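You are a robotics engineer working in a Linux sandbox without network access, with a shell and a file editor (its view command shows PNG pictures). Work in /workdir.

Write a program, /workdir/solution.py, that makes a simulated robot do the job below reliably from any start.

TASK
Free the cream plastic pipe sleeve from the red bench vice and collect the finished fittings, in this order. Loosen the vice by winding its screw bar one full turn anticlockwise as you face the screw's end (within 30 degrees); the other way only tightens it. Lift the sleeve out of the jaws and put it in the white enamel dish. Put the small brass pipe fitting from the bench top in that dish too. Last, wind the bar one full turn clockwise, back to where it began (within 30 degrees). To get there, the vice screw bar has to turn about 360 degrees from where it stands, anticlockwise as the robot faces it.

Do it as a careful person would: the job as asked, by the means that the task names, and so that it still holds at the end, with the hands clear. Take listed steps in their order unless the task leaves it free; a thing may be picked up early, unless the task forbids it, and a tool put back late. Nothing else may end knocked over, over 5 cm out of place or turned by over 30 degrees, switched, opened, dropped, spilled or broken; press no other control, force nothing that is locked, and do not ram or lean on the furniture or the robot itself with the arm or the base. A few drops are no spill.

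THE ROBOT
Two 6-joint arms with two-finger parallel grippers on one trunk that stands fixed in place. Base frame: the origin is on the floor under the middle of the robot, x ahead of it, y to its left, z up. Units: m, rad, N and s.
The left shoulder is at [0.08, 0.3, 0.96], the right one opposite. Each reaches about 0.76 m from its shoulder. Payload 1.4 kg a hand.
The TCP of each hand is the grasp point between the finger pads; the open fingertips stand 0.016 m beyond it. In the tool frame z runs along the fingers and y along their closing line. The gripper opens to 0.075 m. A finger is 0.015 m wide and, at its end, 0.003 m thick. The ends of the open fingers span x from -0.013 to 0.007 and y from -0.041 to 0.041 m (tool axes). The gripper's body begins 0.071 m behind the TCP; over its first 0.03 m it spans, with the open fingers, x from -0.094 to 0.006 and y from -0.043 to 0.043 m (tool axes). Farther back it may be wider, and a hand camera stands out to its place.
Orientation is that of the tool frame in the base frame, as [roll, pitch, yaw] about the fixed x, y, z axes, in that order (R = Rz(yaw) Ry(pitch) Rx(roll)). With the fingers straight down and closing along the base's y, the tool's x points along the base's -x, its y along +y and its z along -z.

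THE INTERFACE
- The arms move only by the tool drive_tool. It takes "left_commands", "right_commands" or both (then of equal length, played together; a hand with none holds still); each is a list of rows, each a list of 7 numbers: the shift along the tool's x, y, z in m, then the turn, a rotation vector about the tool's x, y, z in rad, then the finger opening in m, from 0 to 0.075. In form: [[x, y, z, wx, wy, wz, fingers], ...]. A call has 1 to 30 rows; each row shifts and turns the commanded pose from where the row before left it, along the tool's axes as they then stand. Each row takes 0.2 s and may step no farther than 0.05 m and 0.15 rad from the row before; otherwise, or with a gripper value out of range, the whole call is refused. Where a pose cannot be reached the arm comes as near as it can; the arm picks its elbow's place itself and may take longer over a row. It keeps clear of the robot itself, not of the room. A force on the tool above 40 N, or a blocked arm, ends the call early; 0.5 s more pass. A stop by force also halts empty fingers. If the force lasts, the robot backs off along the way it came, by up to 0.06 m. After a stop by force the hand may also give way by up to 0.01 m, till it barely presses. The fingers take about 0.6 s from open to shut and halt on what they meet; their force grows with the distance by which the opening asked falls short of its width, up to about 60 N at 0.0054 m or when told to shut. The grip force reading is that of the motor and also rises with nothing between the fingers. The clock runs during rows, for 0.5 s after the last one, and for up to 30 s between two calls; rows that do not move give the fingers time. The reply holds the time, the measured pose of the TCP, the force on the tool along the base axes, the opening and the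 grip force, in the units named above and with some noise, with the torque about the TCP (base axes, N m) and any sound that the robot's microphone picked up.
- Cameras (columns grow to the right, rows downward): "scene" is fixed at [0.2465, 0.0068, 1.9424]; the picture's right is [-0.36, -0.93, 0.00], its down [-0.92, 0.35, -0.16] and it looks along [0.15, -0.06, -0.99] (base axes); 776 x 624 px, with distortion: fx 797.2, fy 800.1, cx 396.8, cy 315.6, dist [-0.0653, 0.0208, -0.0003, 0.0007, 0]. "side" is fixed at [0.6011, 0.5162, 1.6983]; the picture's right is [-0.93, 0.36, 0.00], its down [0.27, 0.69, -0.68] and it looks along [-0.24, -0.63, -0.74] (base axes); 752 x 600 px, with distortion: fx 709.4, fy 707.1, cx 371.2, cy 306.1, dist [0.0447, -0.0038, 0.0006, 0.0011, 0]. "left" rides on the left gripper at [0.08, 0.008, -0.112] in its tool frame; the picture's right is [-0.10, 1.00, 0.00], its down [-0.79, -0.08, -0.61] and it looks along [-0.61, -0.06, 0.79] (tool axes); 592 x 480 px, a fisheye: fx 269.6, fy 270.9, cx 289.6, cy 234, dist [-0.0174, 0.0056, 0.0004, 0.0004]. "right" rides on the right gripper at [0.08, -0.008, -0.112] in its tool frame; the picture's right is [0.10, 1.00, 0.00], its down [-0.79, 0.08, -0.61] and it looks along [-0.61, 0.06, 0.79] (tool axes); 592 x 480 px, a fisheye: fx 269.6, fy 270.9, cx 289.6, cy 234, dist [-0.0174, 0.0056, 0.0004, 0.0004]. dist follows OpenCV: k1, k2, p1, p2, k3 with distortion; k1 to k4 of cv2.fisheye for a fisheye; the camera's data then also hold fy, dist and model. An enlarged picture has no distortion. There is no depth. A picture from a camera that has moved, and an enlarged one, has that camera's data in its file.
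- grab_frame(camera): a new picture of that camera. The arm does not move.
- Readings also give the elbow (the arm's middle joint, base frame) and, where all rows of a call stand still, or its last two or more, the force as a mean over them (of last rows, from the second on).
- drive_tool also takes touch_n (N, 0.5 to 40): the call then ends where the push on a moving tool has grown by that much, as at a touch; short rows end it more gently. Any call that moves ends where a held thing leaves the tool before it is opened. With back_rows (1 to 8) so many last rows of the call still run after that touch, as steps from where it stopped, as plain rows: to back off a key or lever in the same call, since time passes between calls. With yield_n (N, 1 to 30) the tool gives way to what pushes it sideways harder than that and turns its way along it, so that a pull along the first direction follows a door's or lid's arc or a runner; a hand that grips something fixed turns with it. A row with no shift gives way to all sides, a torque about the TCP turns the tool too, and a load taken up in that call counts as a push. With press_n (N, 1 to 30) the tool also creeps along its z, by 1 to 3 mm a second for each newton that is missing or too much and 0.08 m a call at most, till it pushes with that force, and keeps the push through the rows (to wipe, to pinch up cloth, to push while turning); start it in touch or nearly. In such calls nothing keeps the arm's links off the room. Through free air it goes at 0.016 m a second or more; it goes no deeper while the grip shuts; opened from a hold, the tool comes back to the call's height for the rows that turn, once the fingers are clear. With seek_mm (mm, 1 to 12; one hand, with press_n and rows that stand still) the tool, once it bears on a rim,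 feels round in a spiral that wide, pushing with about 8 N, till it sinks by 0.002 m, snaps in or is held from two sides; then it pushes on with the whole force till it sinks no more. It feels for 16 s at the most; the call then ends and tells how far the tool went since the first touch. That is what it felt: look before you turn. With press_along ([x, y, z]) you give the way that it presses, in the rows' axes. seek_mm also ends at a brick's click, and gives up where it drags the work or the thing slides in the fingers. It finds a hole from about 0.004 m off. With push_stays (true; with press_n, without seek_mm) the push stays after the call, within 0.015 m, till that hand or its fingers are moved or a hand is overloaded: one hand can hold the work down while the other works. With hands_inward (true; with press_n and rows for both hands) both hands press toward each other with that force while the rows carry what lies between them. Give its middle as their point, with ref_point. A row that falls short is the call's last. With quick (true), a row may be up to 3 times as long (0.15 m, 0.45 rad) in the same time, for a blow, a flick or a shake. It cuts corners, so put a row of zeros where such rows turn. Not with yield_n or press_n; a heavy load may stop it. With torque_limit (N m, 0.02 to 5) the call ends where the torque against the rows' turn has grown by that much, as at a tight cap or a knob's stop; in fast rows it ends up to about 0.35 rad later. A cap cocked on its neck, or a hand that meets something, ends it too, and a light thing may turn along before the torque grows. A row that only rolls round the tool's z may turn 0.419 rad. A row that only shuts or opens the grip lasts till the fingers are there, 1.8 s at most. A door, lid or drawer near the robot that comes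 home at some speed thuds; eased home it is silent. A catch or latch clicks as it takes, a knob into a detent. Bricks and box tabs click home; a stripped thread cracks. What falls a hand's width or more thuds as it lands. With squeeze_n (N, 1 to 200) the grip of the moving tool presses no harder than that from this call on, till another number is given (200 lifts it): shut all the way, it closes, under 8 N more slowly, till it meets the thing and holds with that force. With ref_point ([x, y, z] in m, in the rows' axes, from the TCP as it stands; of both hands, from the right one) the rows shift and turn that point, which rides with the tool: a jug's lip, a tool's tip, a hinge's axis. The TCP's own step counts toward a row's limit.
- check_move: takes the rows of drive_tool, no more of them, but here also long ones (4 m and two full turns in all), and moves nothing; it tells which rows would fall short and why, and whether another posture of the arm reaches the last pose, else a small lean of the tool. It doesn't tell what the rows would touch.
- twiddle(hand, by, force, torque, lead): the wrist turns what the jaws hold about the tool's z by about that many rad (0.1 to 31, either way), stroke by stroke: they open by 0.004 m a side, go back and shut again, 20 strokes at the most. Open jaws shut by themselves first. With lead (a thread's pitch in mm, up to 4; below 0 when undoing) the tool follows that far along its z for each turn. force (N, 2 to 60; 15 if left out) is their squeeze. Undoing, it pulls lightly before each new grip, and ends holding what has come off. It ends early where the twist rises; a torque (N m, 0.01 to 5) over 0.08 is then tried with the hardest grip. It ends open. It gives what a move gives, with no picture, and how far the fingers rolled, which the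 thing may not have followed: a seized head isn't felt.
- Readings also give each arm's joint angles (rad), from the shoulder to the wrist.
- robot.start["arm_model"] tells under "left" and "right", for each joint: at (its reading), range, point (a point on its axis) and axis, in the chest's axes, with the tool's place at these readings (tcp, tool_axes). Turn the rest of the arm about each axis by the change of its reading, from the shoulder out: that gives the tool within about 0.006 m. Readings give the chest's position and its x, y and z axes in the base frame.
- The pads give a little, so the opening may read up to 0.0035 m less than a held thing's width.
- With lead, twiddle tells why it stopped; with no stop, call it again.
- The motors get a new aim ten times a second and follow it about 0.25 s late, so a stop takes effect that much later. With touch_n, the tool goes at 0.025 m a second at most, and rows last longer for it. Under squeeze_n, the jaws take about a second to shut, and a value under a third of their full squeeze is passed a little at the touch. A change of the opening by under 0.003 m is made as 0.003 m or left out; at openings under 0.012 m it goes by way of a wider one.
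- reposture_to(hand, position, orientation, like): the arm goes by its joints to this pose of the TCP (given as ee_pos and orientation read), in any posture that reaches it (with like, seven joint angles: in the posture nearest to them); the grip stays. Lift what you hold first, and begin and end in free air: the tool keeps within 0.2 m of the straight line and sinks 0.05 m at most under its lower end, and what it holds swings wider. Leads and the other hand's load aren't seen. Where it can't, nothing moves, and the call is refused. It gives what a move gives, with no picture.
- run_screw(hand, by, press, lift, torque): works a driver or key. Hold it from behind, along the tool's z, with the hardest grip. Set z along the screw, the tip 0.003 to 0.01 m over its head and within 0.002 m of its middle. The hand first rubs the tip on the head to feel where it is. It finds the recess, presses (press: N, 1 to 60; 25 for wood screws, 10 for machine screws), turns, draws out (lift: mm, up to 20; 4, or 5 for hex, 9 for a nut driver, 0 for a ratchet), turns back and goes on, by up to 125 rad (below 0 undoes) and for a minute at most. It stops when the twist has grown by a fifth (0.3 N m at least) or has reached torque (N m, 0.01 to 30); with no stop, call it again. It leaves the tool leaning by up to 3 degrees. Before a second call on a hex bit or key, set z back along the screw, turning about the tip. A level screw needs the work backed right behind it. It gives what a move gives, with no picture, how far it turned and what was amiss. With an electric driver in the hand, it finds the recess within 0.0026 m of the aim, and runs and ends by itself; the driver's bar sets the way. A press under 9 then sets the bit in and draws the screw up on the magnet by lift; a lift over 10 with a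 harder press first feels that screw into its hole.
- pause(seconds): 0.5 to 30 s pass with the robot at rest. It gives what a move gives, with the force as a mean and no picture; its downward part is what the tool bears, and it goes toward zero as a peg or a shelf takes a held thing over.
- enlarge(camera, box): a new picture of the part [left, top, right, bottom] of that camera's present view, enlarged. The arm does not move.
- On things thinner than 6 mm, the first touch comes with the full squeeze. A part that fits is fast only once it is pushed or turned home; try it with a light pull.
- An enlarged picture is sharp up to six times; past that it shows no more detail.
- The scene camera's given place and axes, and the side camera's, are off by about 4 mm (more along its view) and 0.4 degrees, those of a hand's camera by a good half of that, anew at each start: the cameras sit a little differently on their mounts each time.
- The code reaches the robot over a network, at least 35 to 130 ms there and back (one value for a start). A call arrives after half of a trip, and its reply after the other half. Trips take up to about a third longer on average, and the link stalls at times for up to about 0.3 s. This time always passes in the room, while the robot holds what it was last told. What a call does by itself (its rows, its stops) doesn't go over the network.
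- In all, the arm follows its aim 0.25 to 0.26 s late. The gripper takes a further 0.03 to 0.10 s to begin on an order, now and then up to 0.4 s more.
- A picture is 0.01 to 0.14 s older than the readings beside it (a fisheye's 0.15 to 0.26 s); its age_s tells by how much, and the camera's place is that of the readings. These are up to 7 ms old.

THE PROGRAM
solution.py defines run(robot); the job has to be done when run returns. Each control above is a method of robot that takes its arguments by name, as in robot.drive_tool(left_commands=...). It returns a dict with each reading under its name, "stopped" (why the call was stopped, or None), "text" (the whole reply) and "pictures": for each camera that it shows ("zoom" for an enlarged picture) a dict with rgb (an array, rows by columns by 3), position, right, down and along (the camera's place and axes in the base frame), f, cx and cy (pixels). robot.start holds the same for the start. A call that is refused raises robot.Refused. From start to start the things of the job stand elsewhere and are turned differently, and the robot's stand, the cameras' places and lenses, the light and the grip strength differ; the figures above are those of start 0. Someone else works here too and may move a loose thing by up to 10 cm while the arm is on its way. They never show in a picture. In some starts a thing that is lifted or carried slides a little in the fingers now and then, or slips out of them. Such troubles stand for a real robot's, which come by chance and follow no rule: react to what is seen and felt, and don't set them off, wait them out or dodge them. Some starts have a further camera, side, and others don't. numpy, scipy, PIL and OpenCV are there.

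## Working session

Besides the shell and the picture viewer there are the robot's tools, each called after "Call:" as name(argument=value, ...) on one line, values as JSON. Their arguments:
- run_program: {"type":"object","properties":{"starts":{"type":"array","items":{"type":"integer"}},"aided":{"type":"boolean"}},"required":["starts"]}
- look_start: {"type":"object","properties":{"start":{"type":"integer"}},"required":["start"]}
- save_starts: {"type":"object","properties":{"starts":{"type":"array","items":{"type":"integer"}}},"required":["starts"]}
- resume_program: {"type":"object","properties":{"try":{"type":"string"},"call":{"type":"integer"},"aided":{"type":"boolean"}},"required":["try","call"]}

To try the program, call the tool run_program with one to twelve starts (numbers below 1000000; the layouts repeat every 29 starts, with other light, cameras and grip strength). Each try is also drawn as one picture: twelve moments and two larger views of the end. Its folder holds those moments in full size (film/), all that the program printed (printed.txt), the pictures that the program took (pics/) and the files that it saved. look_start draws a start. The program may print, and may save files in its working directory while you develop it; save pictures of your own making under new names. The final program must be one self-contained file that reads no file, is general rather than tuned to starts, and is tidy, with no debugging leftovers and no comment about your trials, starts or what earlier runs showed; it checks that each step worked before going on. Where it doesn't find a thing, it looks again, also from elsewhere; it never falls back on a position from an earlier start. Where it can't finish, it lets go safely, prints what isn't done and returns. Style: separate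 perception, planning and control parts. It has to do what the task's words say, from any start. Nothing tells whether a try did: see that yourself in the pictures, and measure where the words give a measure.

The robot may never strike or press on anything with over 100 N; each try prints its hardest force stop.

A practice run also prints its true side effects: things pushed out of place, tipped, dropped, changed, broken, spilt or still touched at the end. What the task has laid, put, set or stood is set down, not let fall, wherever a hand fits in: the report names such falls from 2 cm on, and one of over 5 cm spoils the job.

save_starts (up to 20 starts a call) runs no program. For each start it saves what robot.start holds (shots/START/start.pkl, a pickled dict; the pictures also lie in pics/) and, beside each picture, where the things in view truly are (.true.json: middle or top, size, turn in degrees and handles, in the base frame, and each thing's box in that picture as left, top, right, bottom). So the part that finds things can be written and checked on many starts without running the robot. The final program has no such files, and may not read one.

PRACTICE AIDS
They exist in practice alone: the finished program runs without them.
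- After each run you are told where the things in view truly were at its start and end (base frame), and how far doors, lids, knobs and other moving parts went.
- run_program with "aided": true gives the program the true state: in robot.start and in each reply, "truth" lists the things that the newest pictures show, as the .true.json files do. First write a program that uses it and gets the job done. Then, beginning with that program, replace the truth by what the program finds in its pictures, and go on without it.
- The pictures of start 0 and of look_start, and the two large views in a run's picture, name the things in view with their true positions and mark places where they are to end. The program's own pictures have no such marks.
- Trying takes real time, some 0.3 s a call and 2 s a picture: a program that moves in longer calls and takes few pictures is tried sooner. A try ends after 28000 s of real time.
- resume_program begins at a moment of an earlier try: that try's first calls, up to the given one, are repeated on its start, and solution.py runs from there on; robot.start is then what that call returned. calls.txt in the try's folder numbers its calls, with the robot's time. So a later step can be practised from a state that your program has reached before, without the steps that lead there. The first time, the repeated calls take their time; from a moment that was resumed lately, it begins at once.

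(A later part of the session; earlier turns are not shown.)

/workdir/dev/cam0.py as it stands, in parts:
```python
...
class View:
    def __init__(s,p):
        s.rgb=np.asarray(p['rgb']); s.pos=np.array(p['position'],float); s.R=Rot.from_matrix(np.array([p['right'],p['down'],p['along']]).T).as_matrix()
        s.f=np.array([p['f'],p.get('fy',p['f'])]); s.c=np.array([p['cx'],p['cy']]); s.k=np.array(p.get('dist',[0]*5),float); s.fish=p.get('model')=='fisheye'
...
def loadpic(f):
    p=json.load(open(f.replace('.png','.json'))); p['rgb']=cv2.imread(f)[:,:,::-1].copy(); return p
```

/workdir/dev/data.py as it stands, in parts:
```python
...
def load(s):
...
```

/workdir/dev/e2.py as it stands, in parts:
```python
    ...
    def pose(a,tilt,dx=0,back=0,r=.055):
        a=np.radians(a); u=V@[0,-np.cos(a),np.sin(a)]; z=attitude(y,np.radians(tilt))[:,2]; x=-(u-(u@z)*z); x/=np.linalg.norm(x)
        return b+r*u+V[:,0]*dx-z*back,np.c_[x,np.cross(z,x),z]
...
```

View /workdir/v/a.jpg

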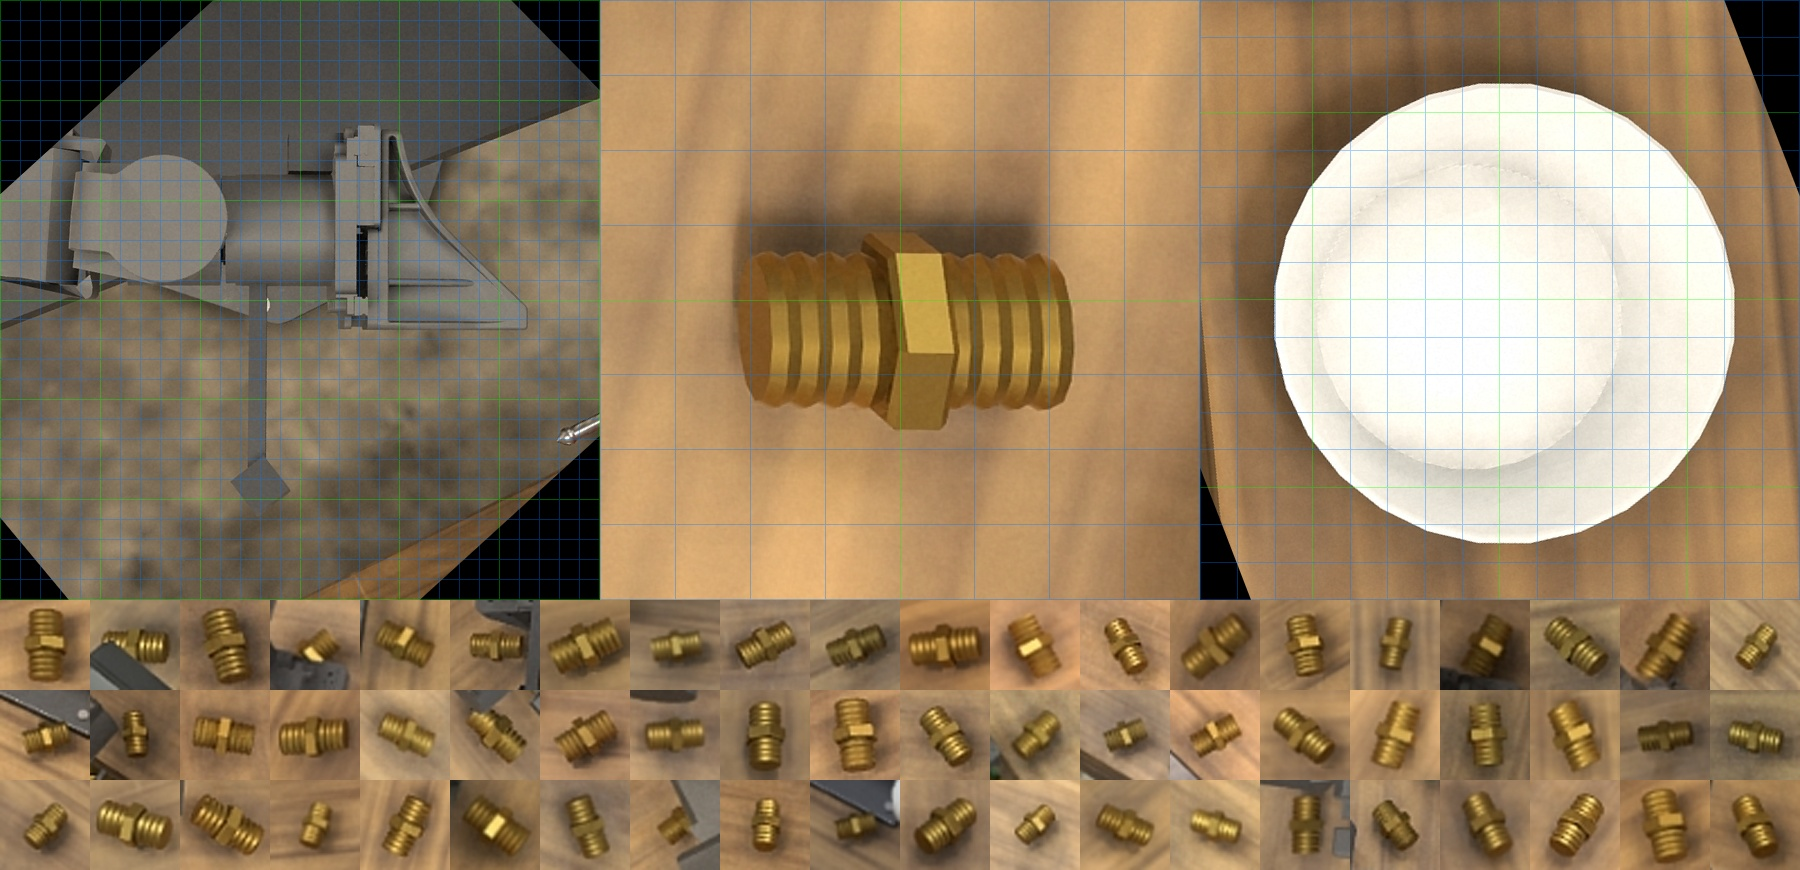

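```bash
mkdir -p /workdir/src; cd /workdir/src; cat > a_shapes.py <<'E'
"""Loosen a bench vice, collect a pipe sleeve and a brass fitting in a dish, and close the vice.

Shapes      what the things and the hands look like.
Perception  lays those shapes on pictures. The overhead camera gives a map of the bench; a
            hand's camera then tells where that hand really is on the map.
Planning    chooses winding strokes, grasps, set-downs and routes on the map.
Control     moves a hand by its readings.
Job         takes the steps in order and checks each of them.

Units are m, rad and N.
"""
from dataclasses import dataclass, field, replace
from functools import cached_property

import cv2
import numpy as np
from scipy import ndimage
from scipy.spatial import ConvexHull
from scipy.spatial.transform import Rotation

X, Y, Z = np.eye(3)
DEG = np.pi / 180


class Setback(Exception):
    """A step has not worked."""


# ======================================================================================
# Shapes
# ======================================================================================

def length(v):
    return np.sqrt(np.sum(np.square(v), axis=-1))


def unit(v):
    return v / np.maximum(length(v), 1e-12)[..., None]


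def ramp(value, zero, one):
    return np.clip((value - zero) / (one - zero), 0, 1)


def rotation(vector):
    return Rotation.from_rotvec(vector).as_matrix()


def rotation_vector(matrix):
    return Rotation.from_matrix(matrix).as_rotvec()


def turn(axis, angle):
    return rotation(np.multiply.outer(angle, axis))


def ring(centre, axis, radius, count=20):
    """Points of a circle about a unit axis."""
    first = unit(np.cross(axis, X if abs(axis[2]) > 0.9 else Z))
    return centre + radius * turn(axis, np.arange(count) * 2 * np.pi / count) @ first


def rod(centre, axis, span, radius, count=20):
    """Corner points of a cylinder."""
    return np.vstack([ring(centre + side * span / 2 * axis, axis, radius, count)
                      for side in (-1, 1)])


def prism(profile, half_width):
    """Corner points of an (x, z) profile drawn out along y."""
    return np.array([[x, y, z] for x, z in profile for y in (-half_width, half_width)])


def block(xs, zs, half_width):
    return prism([(x, z) for x in xs for z in zs], half_width)


@dataclass
class Pose:
    position: np.ndarray
    axes: np.ndarray

    def moved(self, shift):
        return Pose(self.position + shift, self.axes)

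    def outward(self, points):
        """From this pose's frame to the map."""
        return np.asarray(points) @ self.axes.T + self.position

    def inward(self, points):
        """From the map to this pose's frame."""
        return (points - self.position) @ self.axes


@dataclass
class Vice:
    """The frame lies in the middle of the bar as first found: x along the screw, z up."""
    frame: Pose
    first_angle: float = 0.0    # of the bar as first found, anticlockwise from level
    wound: float = 0.0          # anticlockwise turn of the screw since then

    PITCH = 0.006
    BAR_SPAN, BAR_RADIUS = 0.164, 0.005
    FOOT = -0.046               # level of the bench top
    BENCH_X, BENCH_Y = (0.095, 0.62), (-0.15, 0.90)    # working part of the bench top
    SLIDING_CASTINGS = (
        prism([(0.016, -0.016), (0.016, 0.022), (0.026, 0.050), (0.0385, 0.0775),
               (0.0636, 0.0775), (0.0636, -0.016)], 0.0367),
        block((0.0464, 0.065), (0.0512, 0.0775), 0.0702))
    FIXED_CASTINGS = (
        block((0.117, 0.1343), (0.0512, 0.0775), 0.0702),
        prism([(0.119, -0.035), (0.119, 0.0775), (0.1455, 0.0775), (0.157, 0.033),
               (0.157, -0.035)], 0.038),
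        block((0.119, 0.2223), (-0.035, 0.021), 0.0398),
        np.array([[0.1648 + sx * (0.0458 + 0.019 * np.cos(a)),
                   sy * (0.0657 + 0.019 * np.sin(a)), z]
                  for sx in (-1, 1) for sy in (-1, 1) for z in (-0.046, -0.035)
                  for a in np.linspace(0, np.pi / 2, 4)]))
    SLIDING_STEEL = (block((0.065, 0.071), (0.054, 0.0775), 0.0702),
                     rod(0.002 * X, X, 0.028, 0.0135, 12))
    FIXED_STEEL = (block((0.111, 0.117), (0.054, 0.0775), 0.0702),
                   block((0.058, 0.119), (-0.012, 0.020), 0.022))

    @property
    def bench_level(self):
        return self.frame.position[2] + self.FOOT

    @property
    def slide(self):
        """Frame of the sliding jaw and the screw."""
        return self.frame.moved(-self.PITCH * self.wound / (2 * np.pi) * self.frame.axes[:, 0])

    @property
    def bar_angle(self):
        return self.first_angle + self.wound

    def spoke(self, angle):
        """Direction from the hub, anticlockwise from the right as one faces the screw."""
        return turn(self.frame.axes[:, 0], -angle) @ -self.frame.axes[:, 1]

    def castings(self):
        return ([self.slide.outward(part) for part in self.SLIDING_CASTINGS]
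                + [self.frame.outward(part) for part in self.FIXED_CASTINGS])

    def steelwork(self):
        return ([self.slide.outward(part) for part in self.SLIDING_STEEL]
                + [self.frame.outward(part) for part in self.FIXED_STEEL]
                + [rod(self.slide.position, self.spoke(self.bar_angle), self.BAR_SPAN,
                       self.BAR_RADIUS + 0.001, 8)])

    def beyond_bench(self, points):
        """Level distance of points outside the bench's near edges; negative over the bench."""
        local = self.frame.inward(points)
        return np.maximum(self.BENCH_X[0] - local[..., 0], self.BENCH_Y[0] - local[..., 1])


@dataclass
class Dish:
    foot: np.ndarray

    RIM_RADIUS, RIM_HEIGHT = 0.0615, 0.036
    FLOOR_RADIUS, FLOOR_HEIGHT = 0.0415, 0.005

    def parts(self):
        return [np.vstack([ring(self.foot + self.RIM_HEIGHT * Z, Z, self.RIM_RADIUS, 36),
                           ring(self.foot, Z, self.FLOOR_RADIUS, 36)])]

    def off_centre(self, points):
        return length((points - self.foot)[..., :2])

    def holds(self, fitting):
        return (self.off_centre(fitting.centre) < self.RIM_RADIUS - 0.012
                and fitting.centre[2] < self.foot[2] + self.RIM_HEIGHT + 0.02)


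@dataclass(frozen=True)
class Kind:
    name: str
    span: float
    body_radius: float
    collar_span: float
    radius: float       # of the collar round its middle
    hollow: bool
    squeeze: float


SLEEVE = Kind("sleeve", 0.045, 0.0165, 0.005, 0.0175, True, 20)
NIPPLE = Kind("brass fitting", 0.040, 0.0101, 0.007, 0.0131, False, 30)


@dataclass
class Fitting:
    kind: Kind
    centre: np.ndarray
    axis: np.ndarray

    def parts(self):
        kind = self.kind
        return [rod(self.centre, self.axis, kind.span, kind.body_radius),
                rod(self.centre, self.axis, kind.collar_span, kind.radius)]

    def skin(self):
        """Points spread over the cylinder that encloses it."""
        return np.vstack([ring(self.centre + along * self.kind.span * self.axis, self.axis,
                               self.kind.radius, 12) for along in np.linspace(-0.5, 0.5, 5)])


def hand_balls(opening):
    """Balls (x, y, z, radius in the tool frame) that fill a gripper and its camera."""
    finger = [((0.004, -0.001), 0.013, 0.003), ((0.0035, -0.011), 0.003, 0.0035),
              ((0.002, -0.010, -0.021), -0.008, 0.005), ((0.0, -0.016, -0.031), -0.020, 0.0075),
              ((-0.003, -0.022, -0.042), -0.034, 0.010),
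              ((-0.006, -0.030, -0.055, -0.080), -0.054, 0.013)]
    balls = [(x, side * (opening / 2 + radius - 0.001), z, radius)
             for xs, z, radius in finger for x in xs for side in (-1, 1)]
    balls += [(x, y, -0.072, 0.014) for x in (-0.007, -0.044, -0.081) for y in (-0.032, 0, 0.032)]
    balls += [(-0.044, 0, z, 0.032) for z in (-0.105, -0.135, -0.166)]
    balls += [(x, 0, -0.117, 0.008) for x in (0.005, 0.03, 0.055)]
    balls += [(0.085, y, -0.117, 0.015) for y in (-0.008, 0.008)]
    return np.array(balls)


E
cat > b_see.py <<'E'
# ======================================================================================
# Perception
# ======================================================================================

class View:
    """A picture with its camera."""

    def __init__(self, picture):
        self.rgb = np.asarray(picture["rgb"])
        axes = np.column_stack([picture["right"], picture["down"], picture["along"]])
        self.pose = Pose(np.array(picture["position"], float), rotation(rotation_vector(axes)))
        self.focal = np.array([picture["f"], picture.get("fy", picture["f"])], float)
        self.centre = np.array([picture["cx"], picture["cy"]], float)
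        self.dist = np.array(picture.get("dist", np.zeros(5)), float)
        self.fisheye = picture.get("model") == "fisheye"
        self.size = np.array(self.rgb.shape[1::-1])
        self.hidden = np.zeros(self.rgb.shape[:2], np.uint8)
        if self.fisheye:
            self.hidden[:] = 1
            cv2.circle(self.hidden, tuple(map(int, self.centre)), int(1.08 * self.focal[0]), 0, -1)

    def project(self, points):
        local, k = self.pose.inward(points), self.dist
        if self.fisheye:
            angle = np.arctan2(length(local[..., :2]), local[..., 2])
            bent = angle * np.polyval([*k[3::-1], 1], angle ** 2)
            return unit(local[..., :2]) * bent[..., None] * self.focal + self.centre
        x, y = (local[..., i] / np.maximum(local[..., 2], 0.01) for i in (0, 1))
        r2 = np.minimum(x * x + y * y, 1.5)
        gain = 1 + r2 * (k[0] + r2 * (k[1] + r2 * k[4]))
        bent = [x * gain + 2 * k[2] * x * y + k[3] * (r2 + 2 * x * x),
                y * gain + 2 * k[3] * x * y + k[2] * (r2 + 2 * y * y)]
        return np.stack(bent, axis=-1) * self.focal + self.centre

    def on_level(self, pixels, level):
        """Where the rays of these pixels meet a level plane."""
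        plane = ((np.asarray(pixels, float) - self.centre) / self.focal).reshape(-1, 1, 2)
        undistort = cv2.fisheye.undistortPoints if self.fisheye else cv2.undistortPoints
        plane = undistort(plane, np.eye(3), self.dist)[:, 0]
        rays = np.column_stack([plane, np.ones(len(plane))]) @ self.pose.axes.T
        points = self.pose.position + rays * (level - self.pose.position[2]) / rays[:, 2:]
        return points.reshape(np.shape(pixels)[:-1] + (3,))

    def scale_at(self, point):
        """Pixels to the metre."""
        local = self.pose.inward(point)
        return self.focal[0] / np.maximum(length(local) if self.fisheye else local[..., 2], 0.01)

    def hide(self, balls):
        """Leave out what these balls of the robot cover."""
        balls = balls[length(balls[:, :3] - self.pose.position) > 0.09]
        radii = (balls[:, 3] + 0.003) * self.scale_at(balls[:, :3])
        for pixel, radius in zip(self.project(balls[:, :3]), radii):
            cv2.circle(self.hidden, tuple(map(int, pixel)), int(radius), 1, -1)

    def sample(self, image, pixels):
        """Values of a one-channel image; NaN where the view shows nothing."""
        where = [pixels[..., 1], pixels[..., 0]]
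        values = ndimage.map_coordinates(image, where, order=1, cval=np.nan)
        return np.where(ndimage.map_coordinates(self.hidden, where, order=0), np.nan, values)

    @cached_property
    def smooth(self):
        return cv2.GaussianBlur(self.rgb.astype(np.float32), (0, 0), 0.8)


def red_paint(view):
    r, g, b = cv2.split(view.smooth)
    return ramp((r - g - 1.5 * np.abs(g - b)) / (r + 15), 0, 0.4)


def wood_colour(view, vice):
    """The colour of the bench top in this view; it stands in for light and colour cast."""
    grid = [[x, y, Vice.FOOT] for x in np.arange(*Vice.BENCH_X, 0.01)
            for y in np.arange(*Vice.BENCH_Y, 0.01)]
    pixels = view.project(vice.frame.outward(grid))
    colours = np.column_stack([view.sample(channel, pixels) for channel in cv2.split(view.smooth)])
    r, g, b = np.nan_to_num(colours).T
    brown = (r > 1.08 * g) & (r < 1.7 * g) & (g > 1.1 * b) & (g > 30)
    if brown.sum() < 10:
        raise Setback("the bench top is not in view")
    return np.median(colours[brown], axis=0).astype(np.float32)


class Tints:
    """How much each pixel looks like brass, something white or bare wood, from 0 to 1."""

    def __init__(self, rgb, wood):
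        red, self.green, self.blue = cv2.split(np.log((rgb + 5) / (wood + 5)))
        self.redder, self.yellower = red - self.green, self.green - self.blue

    @cached_property
    def brass(self):
        return ramp(self.yellower - 0.8 * np.abs(self.redder), 0.03, 0.36)

    @cached_property
    def pale(self):
        return ramp(self.blue, 0.25, 0.7) * ramp(self.yellower, -0.65, -0.5)

    @cached_property
    def wood(self):
        return (ramp(np.abs(self.redder), 0.2, 0.1) * ramp(np.abs(self.yellower), 0.24, 0.14)
                * ramp(self.green, -1.2, -0.9))


def tints_of(view, vice):
    return Tints(view.smooth, wood_colour(view, vice))


class Outline:
    """Points along the outline of convex parts, save where screens may cover it."""

    def __init__(self, view, parts, screens=()):
        self.view = view
        sight = unit(np.vstack(parts).mean(axis=0) - view.pose.position)
        across = unit(np.cross(view.pose.axes[:, 1], sight))
        eye = Pose(view.pose.position, np.column_stack([across, np.cross(sight, across), sight]))

        def flat(points):
            local = eye.inward(points)
            return view.focal[0] * local[:, :2] / np.maximum(local[:, 2:], 0.01)

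        loops = [part[cv2.convexHull(flat(part).astype(np.float32), returnPoints=False)[:, 0]]
                 for part in [*parts, *screens]]
        loops = [np.vstack([loop, loop[:1]]) for loop in loops]
        spacing = max(2.0, np.ptp(flat(np.vstack(parts)), axis=0).max() / 70)
        points, tangents = [], []
        for loop in loops[:len(parts)]:
            run = np.append(0, np.cumsum(length(np.diff(flat(loop), axis=0))))
            marks = np.arange(spacing / 2, run[-1], spacing)
            along = np.column_stack([np.interp(marks, run, values) for values in loop.T])
            free = np.ones(len(marks), bool)
            for other in loops:
                if other is not loop:
                    corners = flat(other)
                    outward = unit(np.diff(corners, axis=0)[:, ::-1] * [1, -1])
                    outside = flat(along) @ outward.T - np.sum(corners[:-1] * outward, axis=1)
                    free &= outside.max(axis=1) > 1
            points.append(along[free])
            tangents.append(unit(np.diff(loop, axis=0))[np.searchsorted(run, marks[free]) - 1])
        self.points = np.vstack(points)
        self.pixels = view.project(self.points)
        ahead = view.project(self.points + 1e-4 * np.vstack(tangents)) - self.pixels
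        self.normals = unit(ahead[:, ::-1] * [1, -1])

    def best_shift(self, image, reach):
        """The pixel shift within reach that best parts bright inside from dark outside."""
        step = max(1.0, reach / 14)
        offsets = np.arange(-reach, reach + step / 2, step)
        shifts = np.stack(np.meshgrid(offsets, offsets), axis=-1).reshape(-1, 1, 2)
        inner, outer = (self.view.sample(image, self.pixels + shifts + side * self.normals)
                        for side in (-step - 1, step + 1))
        contrast = np.nan_to_num(inner - outer).mean(axis=1)
        return shifts[contrast.argmax(), 0], contrast.max()

    def edges(self, image, reach, shift):
        """For each point: the nearest clear edge, whether there is one, whether it is in view."""
        offsets = np.arange(-reach - 2, reach + 2.1, 0.5)
        lines = (self.pixels + shift)[:, None] + offsets[:, None] * self.normals[:, None]
        profile = self.view.sample(image, lines)
        seen = ~np.isnan(profile).any(axis=1)
        drop, offsets = np.nan_to_num(profile[:, :-8] - profile[:, 8:]), offsets[4:-4]
        best = (drop * (1 - 0.3 * np.abs(offsets) / reach)).argmax(axis=1)
        strength = drop[np.arange(len(drop)), best]
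        near = np.abs(offsets - offsets[best, None]) <= 2
        weights = near * np.maximum(drop - 0.5 * strength[:, None], 1e-6)
        offset = weights @ offsets / weights.sum(axis=1)
        return self.pixels + shift + offset[:, None] * self.normals, seen & (strength > 0.25), seen


@dataclass
class Fit:
    """A turn about a pivot, then a shift; match is the share of the outline that was found."""
    pivot: np.ndarray
    motion: np.ndarray
    match: float = 0.0

    @property
    def turning(self):
        return rotation(self.motion[3:])

    def carry(self, points):
        return (points - self.pivot) @ self.turning.T + self.pivot + self.motion[:3]


def fit_outline(view, image, parts, screens, pivot, spread, search):
    """Move a shape till its outline lies on the edge of a bright patch in the image.

    spread is the expected size of the three shifts and the three turns; search is how far to
    the side the shape is sought.
    """
    fit = Fit(pivot, np.zeros(6))
    stiffness = 1 / np.maximum(spread, 1e-6) ** 2
    scale = view.scale_at(np.vstack(parts).mean(axis=0))
    tolerance = max(1.5, 0.001 * scale)
    shift, _ = Outline(view, parts, screens).best_shift(image, search * scale)
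    for reach in np.round(tolerance * np.array([7, 5, 4, 3, 2, 2])):
        outline = Outline(view, [fit.carry(p) for p in parts], [fit.carry(p) for p in screens])
        edges, found, seen = outline.edges(image, reach, shift)
        if found.sum() < 10:
            return Fit(pivot, np.zeros(6))
        points = (outline.points[found] - pivot - fit.motion[:3]) @ fit.turning + pivot
        edges, normals, shift = edges[found], outline.normals[found], 0

        def misses(motion):
            return np.sum((view.project(Fit(pivot, motion).carry(points)) - edges) * normals, 1)

        for _ in range(5):
            miss = misses(fit.motion)
            slopes = np.array([misses(fit.motion + 1e-5 * e) - miss for e in np.eye(6)]) / 1e-5
            width = max(reach / 4, 1.5 * np.median(np.abs(miss)))
            weights = 12 / len(miss) / (width ** 2 + miss ** 2)
            fit.motion -= np.linalg.solve((slopes * weights) @ slopes.T + np.diag(stiffness),
                                          slopes @ (weights * miss) + stiffness * fit.motion)
        close = np.abs(misses(fit.motion)) < tolerance
        fit.match = close.sum() / max(seen.sum(), 0.5 * len(seen))
    return fit


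def peaks(image, floor, apart, most):
    """(column, row) of the highest points above floor that lie this far apart."""
    image, found = np.nan_to_num(image).astype(np.float32), []
    while len(found) < most:
        _, top, _, place = cv2.minMaxLoc(image)
        if top <= floor:
            break
        found.append(place)
        cv2.circle(image, place, int(apart), floor - 1, -1)
    return found


def refine_vice(view, vice, search):
    fit = fit_outline(view, red_paint(view), vice.castings(), vice.steelwork(),
                      vice.frame.outward(0.12 * X), [0.05, 0.05, 0.03, 0, 0, 0.2], search)
    frame = Pose(fit.carry(vice.frame.position), fit.turning @ vice.frame.axes)
    return replace(vice, frame=frame), fit.match


def spot_vice(view, level):
    """The red thing near this level that looks most like the vice, and how well it matches."""
    paint = red_paint(view)
    scale = view.scale_at(view.on_level(view.centre, level))
    guesses = []
    for pixel in peaks(cv2.GaussianBlur(paint, (0, 0), 0.04 * scale), 0.2, 0.09 * scale, 5):
        middle = view.on_level(pixel, level)
        for yaw in np.arange(-90, 91, 7.5) * DEG:
            vice = Vice(Pose(middle - turn(Z, yaw) @ (0.13 * X), turn(Z, yaw)))
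            outline = Outline(view, vice.castings(), vice.steelwork())
            shift, contrast = outline.best_shift(paint, 0.06 * scale)
            vice.frame = vice.frame.moved(view.on_level(pixel + shift, level) - middle)
            guesses.append((contrast, vice))
    guesses.sort(key=lambda guess: -guess[0])
    fits = [refine_vice(view, vice, 0.015) for _, vice in guesses[:4]]
    return max(fits, key=lambda fit: fit[1], default=(None, 0.0))


class BenchPlan:
    """A view redrawn as a plan of the bench top, to pick out things by colour and size."""
    CELL = 0.002

    def __init__(self, view, vice):
        self.view, self.vice = view, vice
        xs, ys = (np.arange(low - 0.04, high, self.CELL)
                  for low, high in (Vice.BENCH_X, Vice.BENCH_Y))
        self.points = vice.frame.outward(np.stack(np.meshgrid(xs, ys, Vice.FOOT), axis=-1)[:, :, 0])
        self.pixels = view.project(self.points)
        self.tints = tints_of(view, vice)

    def redraw(self, image):
        return np.nan_to_num(self.view.sample(image, self.pixels)).astype(np.float32)

    def patches(self, image, radius, height, floor, most):
        """Middles of round patches of this radius, taken to be this high over the bench."""
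        cells = radius / self.CELL
        reach = int(1.6 * cells)
        away = np.hypot(*np.mgrid[-reach:reach + 1, -reach:reach + 1]) / cells
        disc, surround = away < 0.9, (away > 1.25) & (away < 1.6)
        kernel = disc / disc.sum() - surround / surround.sum()
        response = cv2.filter2D(self.redraw(image), -1, kernel, borderType=cv2.BORDER_CONSTANT)
        places = [self.view.on_level(self.pixels[row, column], self.vice.bench_level + height)
                  for column, row in peaks(response, floor, 1.6 * cells, most)]
        return [place for place in places if self.vice.beyond_bench(place) < 0.005]

    def dishes(self):
        rims = self.patches(self.tints.pale, Dish.RIM_RADIUS, Dish.RIM_HEIGHT, 0.4, 3)
        return [Dish(rim - Dish.RIM_HEIGHT * Z) for rim in rims]

    def brass_places(self):
        return self.patches(self.tints.brass, 0.016, NIPPLE.radius, 0.2, 8)

    def bulbs(self):
        """Middles of the globes of standing light bulbs."""
        return self.patches(self.tints.pale, 0.031, 0.077, 0.6, 8)


def refine_dish(view, vice, dish):
    fit = fit_outline(view, tints_of(view, vice).pale, dish.parts(), [], dish.foot,
                      [0.05, 0.05, 0, 0, 0, 0], 0.015)
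    return Dish(fit.carry(dish.foot)), fit.match


def refine_nipple(view, vice, place):
    """The brass fitting near this place, lying or standing, and how well it matches."""
    brass = tints_of(view, vice).brass
    upright = view.on_level(view.project(place), place[2] + NIPPLE.span / 2 - NIPPLE.radius)
    guesses = [Fitting(NIPPLE, place, turn(Z, yaw) @ X) for yaw in np.arange(0, 180, 15) * DEG]
    guesses.append(Fitting(NIPPLE, upright, Z))
    reach = 0.012 * view.scale_at(place)
    guess = max(guesses, key=lambda g: Outline(view, g.parts()).best_shift(brass, reach)[1])
    fit = fit_outline(view, brass, guess.parts(), [], guess.centre,
                      [0.02, 0.02, 0, 0, 0, 0.3], 0.012)
    return Fitting(NIPPLE, fit.carry(guess.centre), fit.turning @ guess.axis), fit.match


def read_bar(view, vice, doubt):
    """By how much the bar stands anticlockwise of where it is thought to, and how clearly."""
    hub = vice.slide.position
    errors = np.arange(-doubt, doubt, 0.5 * DEG)
    radii = np.concatenate([side * np.linspace(0.02, 0.066, 24) for side in (-1, 1)])
    spokes = vice.spoke(vice.bar_angle + errors)[:, None]
    middles = hub + radii[:, None] * spokes
    across = unit(np.cross(spokes, hub - view.pose.position))
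    shades = cv2.split(np.log(view.smooth + 20))

    def colour(offset):
        pixels = view.project(middles + offset * Vice.BAR_RADIUS * across)
        return np.stack([view.sample(shade, pixels) for shade in shades], axis=-1)

    first, second = (ramp(length(colour(0.7 * side) - colour(1.3 * side)), 0.03, 0.35)
                     for side in (-1, 1))
    grey = ramp(np.ptp(colour(0), axis=-1), 0.5, 0.2)
    evidence = (first + second) / 2 * (0.3 + 0.7 * grey)
    score = np.nansum(evidence, axis=1) / np.maximum(np.sum(~np.isnan(evidence), axis=1), 24)
    score = ndimage.gaussian_filter1d(score, 1.5)
    return errors[score.argmax()], score.max()


E
cd /workdir; cat src/a_shapes.py src/b_see.py > dev/sol.py; cd dev; cat > t1.py <<'E'
from sol import *; from data import *; from cam0 import loadpic
import time,glob
np.set_printoptions(precision=2,suppress=True,linewidth=170)
def one(s):
    st,T=load(s); b,y,_=vice(T); t0=time.time(); v=View(st['pictures']['scene'])
    V,m=spot_vice(v,st['chest position'][2]); e=(V.frame.position-b)*1000; ey=np.degrees(np.arctan2(*V.frame.axes[1::-1,0])-y)
    P=BenchPlan(v,V); ds=[refine_dish(v,V,d) for d in P.dishes()]; d,dm=max(ds,key=lambda x:x[1]); ed=(d.foot-T['enamel dish']['centre'])[:2]*1000-e[:2]
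    ns=[refine_nipple(v,V,p) for p in P.brass_places()[:3]]; en=[np.nan]*4; tn=T['brass nipple']
    if ns: n,nm=max(ns,key=lambda x:x[1]); en=[*((n.centre-tn['centre'])[:2]*1000-e[:2]),(np.degrees(np.arctan2(n.axis[1],n.axis[0]))-tn['yaw']+90)%180-90,nm]
    B=P.bulbs(); eb=[int(min([np.linalg.norm((q-x['centre'])[:2]*1000-e[:2]) for q in B]+[999])) for x in T['all'] if 'light bulb' in x['name']]
    if m<.7 or dm<.8 or not np.hypot(*en[:2])<10 or abs(en[2])>8 or max(eb+[0])>12: print(s,'vice',e,'%.1f %.2f'%(ey,m),'dish',ed,'%.2f'%dm,'nip',np.array(en),np.array([x[1] for x in ns]),'bulbs',len(B),eb)
    return [*e,ey,m,*ed,dm,*en,time.time()-t0]
R=[one(s) for s in ALL]
print(np.nanpercentile(R,[0,10,50,90,100],axis=0))
for s,angs in ((0,[0,185,185,185,364,364,364,364]),(8,[0,185,185,185,365,365,365,365]),(25,[0,174,174,174,225,225,225,225])):
    st,T=load(s); b,y,_=vice(T); o=[]
    for f,a in list(zip(sorted(glob.glob(f'../runs/008_start{s}/pics/*right.png'))[1:],angs))[:7]:
        v=View(loadpic(f)); V=Vice(Pose(b+np.random.randn(3)*.008,turn(Z,y)),0,a*DEG)
        fit=fit_outline(v,red_paint(v),V.castings(),V.steelwork(),v.pose.outward([0,0,.137]),[.012]*3+[.05]*3,.04)
        V.frame=Pose(fit.carry(V.frame.position),fit.turning@V.frame.axes); e,c=read_bar(v,V,90*DEG); o.append('%.2f %.1f %.2f |'%(fit.match,e/DEG,c))
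    print(s,*o)
E
time python3 t1.py
```

```text
4 vice [12.98 -3.9   4.6 ] -0.2 0.92 dish [-1.23 -0.67] 1.00 nip [-1.81 -2.14 23.    0.  ] [0.] bulbs 5 [2, 2, 3]
5 vice [ 9.45  5.64 12.66] 0.5 0.90 dish [-2.61 -2.31] 1.00 nip [-0.8  -3.88  0.34  0.93] [0.93] bulbs 3 [1, 97, 4]
15 vice [-8.   -6.07  5.83] 0.1 0.98 dish [-3.08 -2.91] 1.00 nip [-0.68 -5.79 57.    0.  ] [0.] bulbs 5 [2, 4]
25 vice [ 7.53 -4.   10.46] -0.6 0.94 dish [-1.98 -1.06] 1.00 nip [ 2.6  -3.29 -8.75  0.64] [0.64] bulbs 3 [5, 4, 94]
27 vice [ 7.49  0.94 11.84] 0.1 0.96 dish [-2.53  0.43] 1.00 nip [-3.13 -1.18 -0.06  0.76] [0.76] bulbs 4 [6, 5, 96]
32 vice [-0.5   4.34  8.08] -0.6 0.96 dish [-0.12 -4.75] 1.00 nip [ 6.48 -4.43 -4.69  0.81] [0.81] bulbs 3 [93, 96, 6]
35 vice [1.93 1.36 4.02] -0.1 0.66 dish [-1.95  0.12] 1.00 nip [-2.99 -1.59  0.21  0.87] [0.87] bulbs 5 [3]
42 vice [-0.14  2.36  6.1 ] 0.4 0.93 dish [-3.41  0.34] 1.00 nip [-4.16 -1.05 -0.99  0.82] [0.82] bulbs 3 [5, 8, 94]
47 vice [ 3.76 -2.45 11.25] -0.1 0.91 dish [-2.14 -0.1 ] 1.00 nip [-2.34  6.23 82.    0.  ] [0.] bulbs 6 [2, 1, 3]
61 vice [ 1.73 12.72 16.77] 0.7 0.97 dish [-3.14  1.33] 1.00 nip [ 6.24 -0.9  11.29  0.55] [0.55] bulbs 4 [4, 4, 4]
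92 vice [-1.54  4.44  3.95] 0.4 0.89 dish [-1.57 -0.17] 1.00 nip [-0.11 -1.24 -0.21  0.95] [0.95] bulbs 3 [4, 3, 93]
[[-11.69  -8.73  -5.68  -1.23   0.66  -4.13  -4.75   0.85  -5.93  -6.19  -8.75   0.     1.82]
 [ -5.82  -6.04  -1.28  -0.59   0.84  -3.25  -2.5    1.    -3.72  -5.06  -1.45   0.75   2.13]
 [ -0.47   0.5    5.82  -0.06   0.93  -2.    -1.07   1.    -1.25  -2.77   0.29   0.94   2.51]
 [  7.34   7.47  11.45   0.4    0.98  -0.99   0.34   1.     1.33  -0.74   1.75   1.     2.73]
 [ 12.98  13.46  20.35   0.74   0.99   1.28   2.05   1.     6.48   6.23  82.     1.     2.88]]
0 0.94 -0.5 0.83 | 0.85 -1.5 0.85 | 0.89 -0.5 0.95 | 0.92 -0.5 0.91 | 0.89 2.5 0.86 | 0.90 -1.0 0.94 | 0.91 48.5 0.15 |
8 0.89 0.5 0.99 | 0.90 0.5 0.92 | 0.90 -1.5 0.83 | 0.93 -0.5 0.93 | 0.90 0.5 0.91 | 0.91 -0.0 0.83 | 0.90 -13.0 0.48 |
25 0.85 3.5 0.76 | 0.35 -9.0 0.81 | 0.81 -2.5 0.83 | 0.85 -3.0 0.84 | 0.80 -0.0 0.86 | 0.81 0.5 0.85 | 0.89 -2.0 0.41 |
real	4m9.652s
user	4m7.986s
sys	0m1.599s
```

```bash
cd /workdir && ls && ls src dev runs && cat src/a_shapes.py
```

```text
dev
mk.py
mont.py
pics
runs
shots
solution.py
src
start0
tab.py
v
dev:
cam0.py
col.py
cr.py
ctl0.py
d.py
data.py
e1.py
e2.py
k.py
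kin.py
kin2.py
sol.py
st.py
t1.py
vm.py

runs:
003_start0
007_start0
008_start0
008_start25
008_start8

src:
a_shapes.py
b_see.py
"""Loosen a bench vice, collect a pipe sleeve and a brass fitting in a dish, and close the vice.

Shapes      what the things and the hands look like.
Perception  lays those shapes on pictures. The overhead camera gives a map of the bench; a
            hand's camera then tells where that hand really is on the map.
Planning    chooses winding strokes, grasps, set-downs and routes on the map.
Control     moves a hand by its readings.
Job         takes the steps in order and checks each of them.

Units are m, rad and N.
"""
from dataclasses import dataclass, field, replace
from functools import cached_property

import cv2
import numpy as np
from scipy import ndimage
from scipy.spatial import ConvexHull
from scipy.spatial.transform import Rotation

X, Y, Z = np.eye(3)
DEG = np.pi / 180


class Setback(Exception):
    """A step has not worked."""


# ======================================================================================
# Shapes
# ======================================================================================

def length(v):
    return np.sqrt(np.sum(np.square(v), axis=-1))


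def unit(v):
    return v / np.maximum(length(v), 1e-12)[..., None]


def ramp(value, zero, one):
    return np.clip((value - zero) / (one - zero), 0, 1)


def rotation(vector):
    return Rotation.from_rotvec(vector).as_matrix()


def rotation_vector(matrix):
    return Rotation.from_matrix(matrix).as_rotvec()


def turn(axis, angle):
    return rotation(np.multiply.outer(angle, axis))


def ring(centre, axis, radius, count=20):
    """Points of a circle about a unit axis."""
    first = unit(np.cross(axis, X if abs(axis[2]) > 0.9 else Z))
    return centre + radius * turn(axis, np.arange(count) * 2 * np.pi / count) @ first


def rod(centre, axis, span, radius, count=20):
    """Corner points of a cylinder."""
    return np.vstack([ring(centre + side * span / 2 * axis, axis, radius, count)
                      for side in (-1, 1)])


def prism(profile, half_width):
    """Corner points of an (x, z) profile drawn out along y."""
    return np.array([[x, y, z] for x, z in profile for y in (-half_width, half_width)])


def block(xs, zs, half_width):
    return prism([(x, z) for x in xs for z in zs], half_width)


@dataclass
class Pose:
    position: np.ndarray
    axes: np.ndarray

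    def moved(self, shift):
        return Pose(self.position + shift, self.axes)

    def outward(self, points):
        """From this pose's frame to the map."""
        return np.asarray(points) @ self.axes.T + self.position

    def inward(self, points):
        """From the map to this pose's frame."""
        return (points - self.position) @ self.axes


@dataclass
class Vice:
    """The frame lies in the middle of the bar as first found: x along the screw, z up."""
    frame: Pose
    first_angle: float = 0.0    # of the bar as first found, anticlockwise from level
    wound: float = 0.0          # anticlockwise turn of the screw since then

    PITCH = 0.006
    BAR_SPAN, BAR_RADIUS = 0.164, 0.005
    FOOT = -0.046               # level of the bench top
    BENCH_X, BENCH_Y = (0.095, 0.62), (-0.15, 0.90)    # working part of the bench top
    SLIDING_CASTINGS = (
        prism([(0.016, -0.016), (0.016, 0.022), (0.026, 0.050), (0.0385, 0.0775),
               (0.0636, 0.0775), (0.0636, -0.016)], 0.0367),
        block((0.0464, 0.065), (0.0512, 0.0775), 0.0702))
    FIXED_CASTINGS = (
        block((0.117, 0.1343), (0.0512, 0.0775), 0.0702),
        prism([(0.119, -0.035), (0.119, 0.0775), (0.1455, 0.0775), (0.157, 0.033),
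               (0.157, -0.035)], 0.038),
        block((0.119, 0.2223), (-0.035, 0.021), 0.0398),
        np.array([[0.1648 + sx * (0.0458 + 0.019 * np.cos(a)),
                   sy * (0.0657 + 0.019 * np.sin(a)), z]
                  for sx in (-1, 1) for sy in (-1, 1) for z in (-0.046, -0.035)
                  for a in np.linspace(0, np.pi / 2, 4)]))
    SLIDING_STEEL = (block((0.065, 0.071), (0.054, 0.0775), 0.0702),
                     rod(0.002 * X, X, 0.028, 0.0135, 12))
    FIXED_STEEL = (block((0.111, 0.117), (0.054, 0.0775), 0.0702),
                   block((0.058, 0.119), (-0.012, 0.020), 0.022))

    @property
    def bench_level(self):
        return self.frame.position[2] + self.FOOT

    @property
    def slide(self):
        """Frame of the sliding jaw and the screw."""
        return self.frame.moved(-self.PITCH * self.wound / (2 * np.pi) * self.frame.axes[:, 0])

    @property
    def bar_angle(self):
        return self.first_angle + self.wound

    def spoke(self, angle):
        """Direction from the hub, anticlockwise from the right as one faces the screw."""
        return turn(self.frame.axes[:, 0], -angle) @ -self.frame.axes[:, 1]

    def castings(self):
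        return ([self.slide.outward(part) for part in self.SLIDING_CASTINGS]
                + [self.frame.outward(part) for part in self.FIXED_CASTINGS])

    def steelwork(self):
        return ([self.slide.outward(part) for part in self.SLIDING_STEEL]
                + [self.frame.outward(part) for part in self.FIXED_STEEL]
                + [rod(self.slide.position, self.spoke(self.bar_angle), self.BAR_SPAN,
                       self.BAR_RADIUS + 0.001, 8)])

    def beyond_bench(self, points):
        """Level distance of points outside the bench's near edges; negative over the bench."""
        local = self.frame.inward(points)
        return np.maximum(self.BENCH_X[0] - local[..., 0], self.BENCH_Y[0] - local[..., 1])


@dataclass
class Dish:
    foot: np.ndarray

    RIM_RADIUS, RIM_HEIGHT = 0.0615, 0.036
    FLOOR_RADIUS, FLOOR_HEIGHT = 0.0415, 0.005

    def parts(self):
        return [np.vstack([ring(self.foot + self.RIM_HEIGHT * Z, Z, self.RIM_RADIUS, 36),
                           ring(self.foot, Z, self.FLOOR_RADIUS, 36)])]

    def off_centre(self, points):
        return length((points - self.foot)[..., :2])

    def holds(self, fitting):
        return (self.off_centre(fitting.centre) < self.RIM_RADIUS - 0.012
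                and fitting.centre[2] < self.foot[2] + self.RIM_HEIGHT + 0.02)


@dataclass(frozen=True)
class Kind:
    name: str
    span: float
    body_radius: float
    collar_span: float
    radius: float       # of the collar round its middle
    hollow: bool
    squeeze: float


SLEEVE = Kind("sleeve", 0.045, 0.0165, 0.005, 0.0175, True, 20)
NIPPLE = Kind("brass fitting", 0.040, 0.0101, 0.007, 0.0131, False, 30)


@dataclass
class Fitting:
    kind: Kind
    centre: np.ndarray
    axis: np.ndarray

    def parts(self):
        kind = self.kind
        return [rod(self.centre, self.axis, kind.span, kind.body_radius),
                rod(self.centre, self.axis, kind.collar_span, kind.radius)]

    def skin(self):
        """Points spread over the cylinder that encloses it."""
        return np.vstack([ring(self.centre + along * self.kind.span * self.axis, self.axis,
                               self.kind.radius, 12) for along in np.linspace(-0.5, 0.5, 5)])


def hand_balls(opening):
    """Balls (x, y, z, radius in the tool frame) that fill a gripper and its camera."""
    finger = [((0.004, -0.001), 0.013, 0.003), ((0.0035, -0.011), 0.003, 0.0035),
              ((0.002, -0.010, -0.021), -0.008, 0.005), ((0.0, -0.016, -0.031), -0.020, 0.0075),
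              ((-0.003, -0.022, -0.042), -0.034, 0.010),
              ((-0.006, -0.030, -0.055, -0.080), -0.054, 0.013)]
    balls = [(x, side * (opening / 2 + radius - 0.001), z, radius)
             for xs, z, radius in finger for x in xs for side in (-1, 1)]
    balls += [(x, y, -0.072, 0.014) for x in (-0.007, -0.044, -0.081) for y in (-0.032, 0, 0.032)]
    balls += [(-0.044, 0, z, 0.032) for z in (-0.105, -0.135, -0.166)]
    balls += [(x, 0, -0.117, 0.008) for x in (0.005, 0.03, 0.055)]
    balls += [(0.085, y, -0.117, 0.015) for y in (-0.008, 0.008)]
    return np.array(balls)
```

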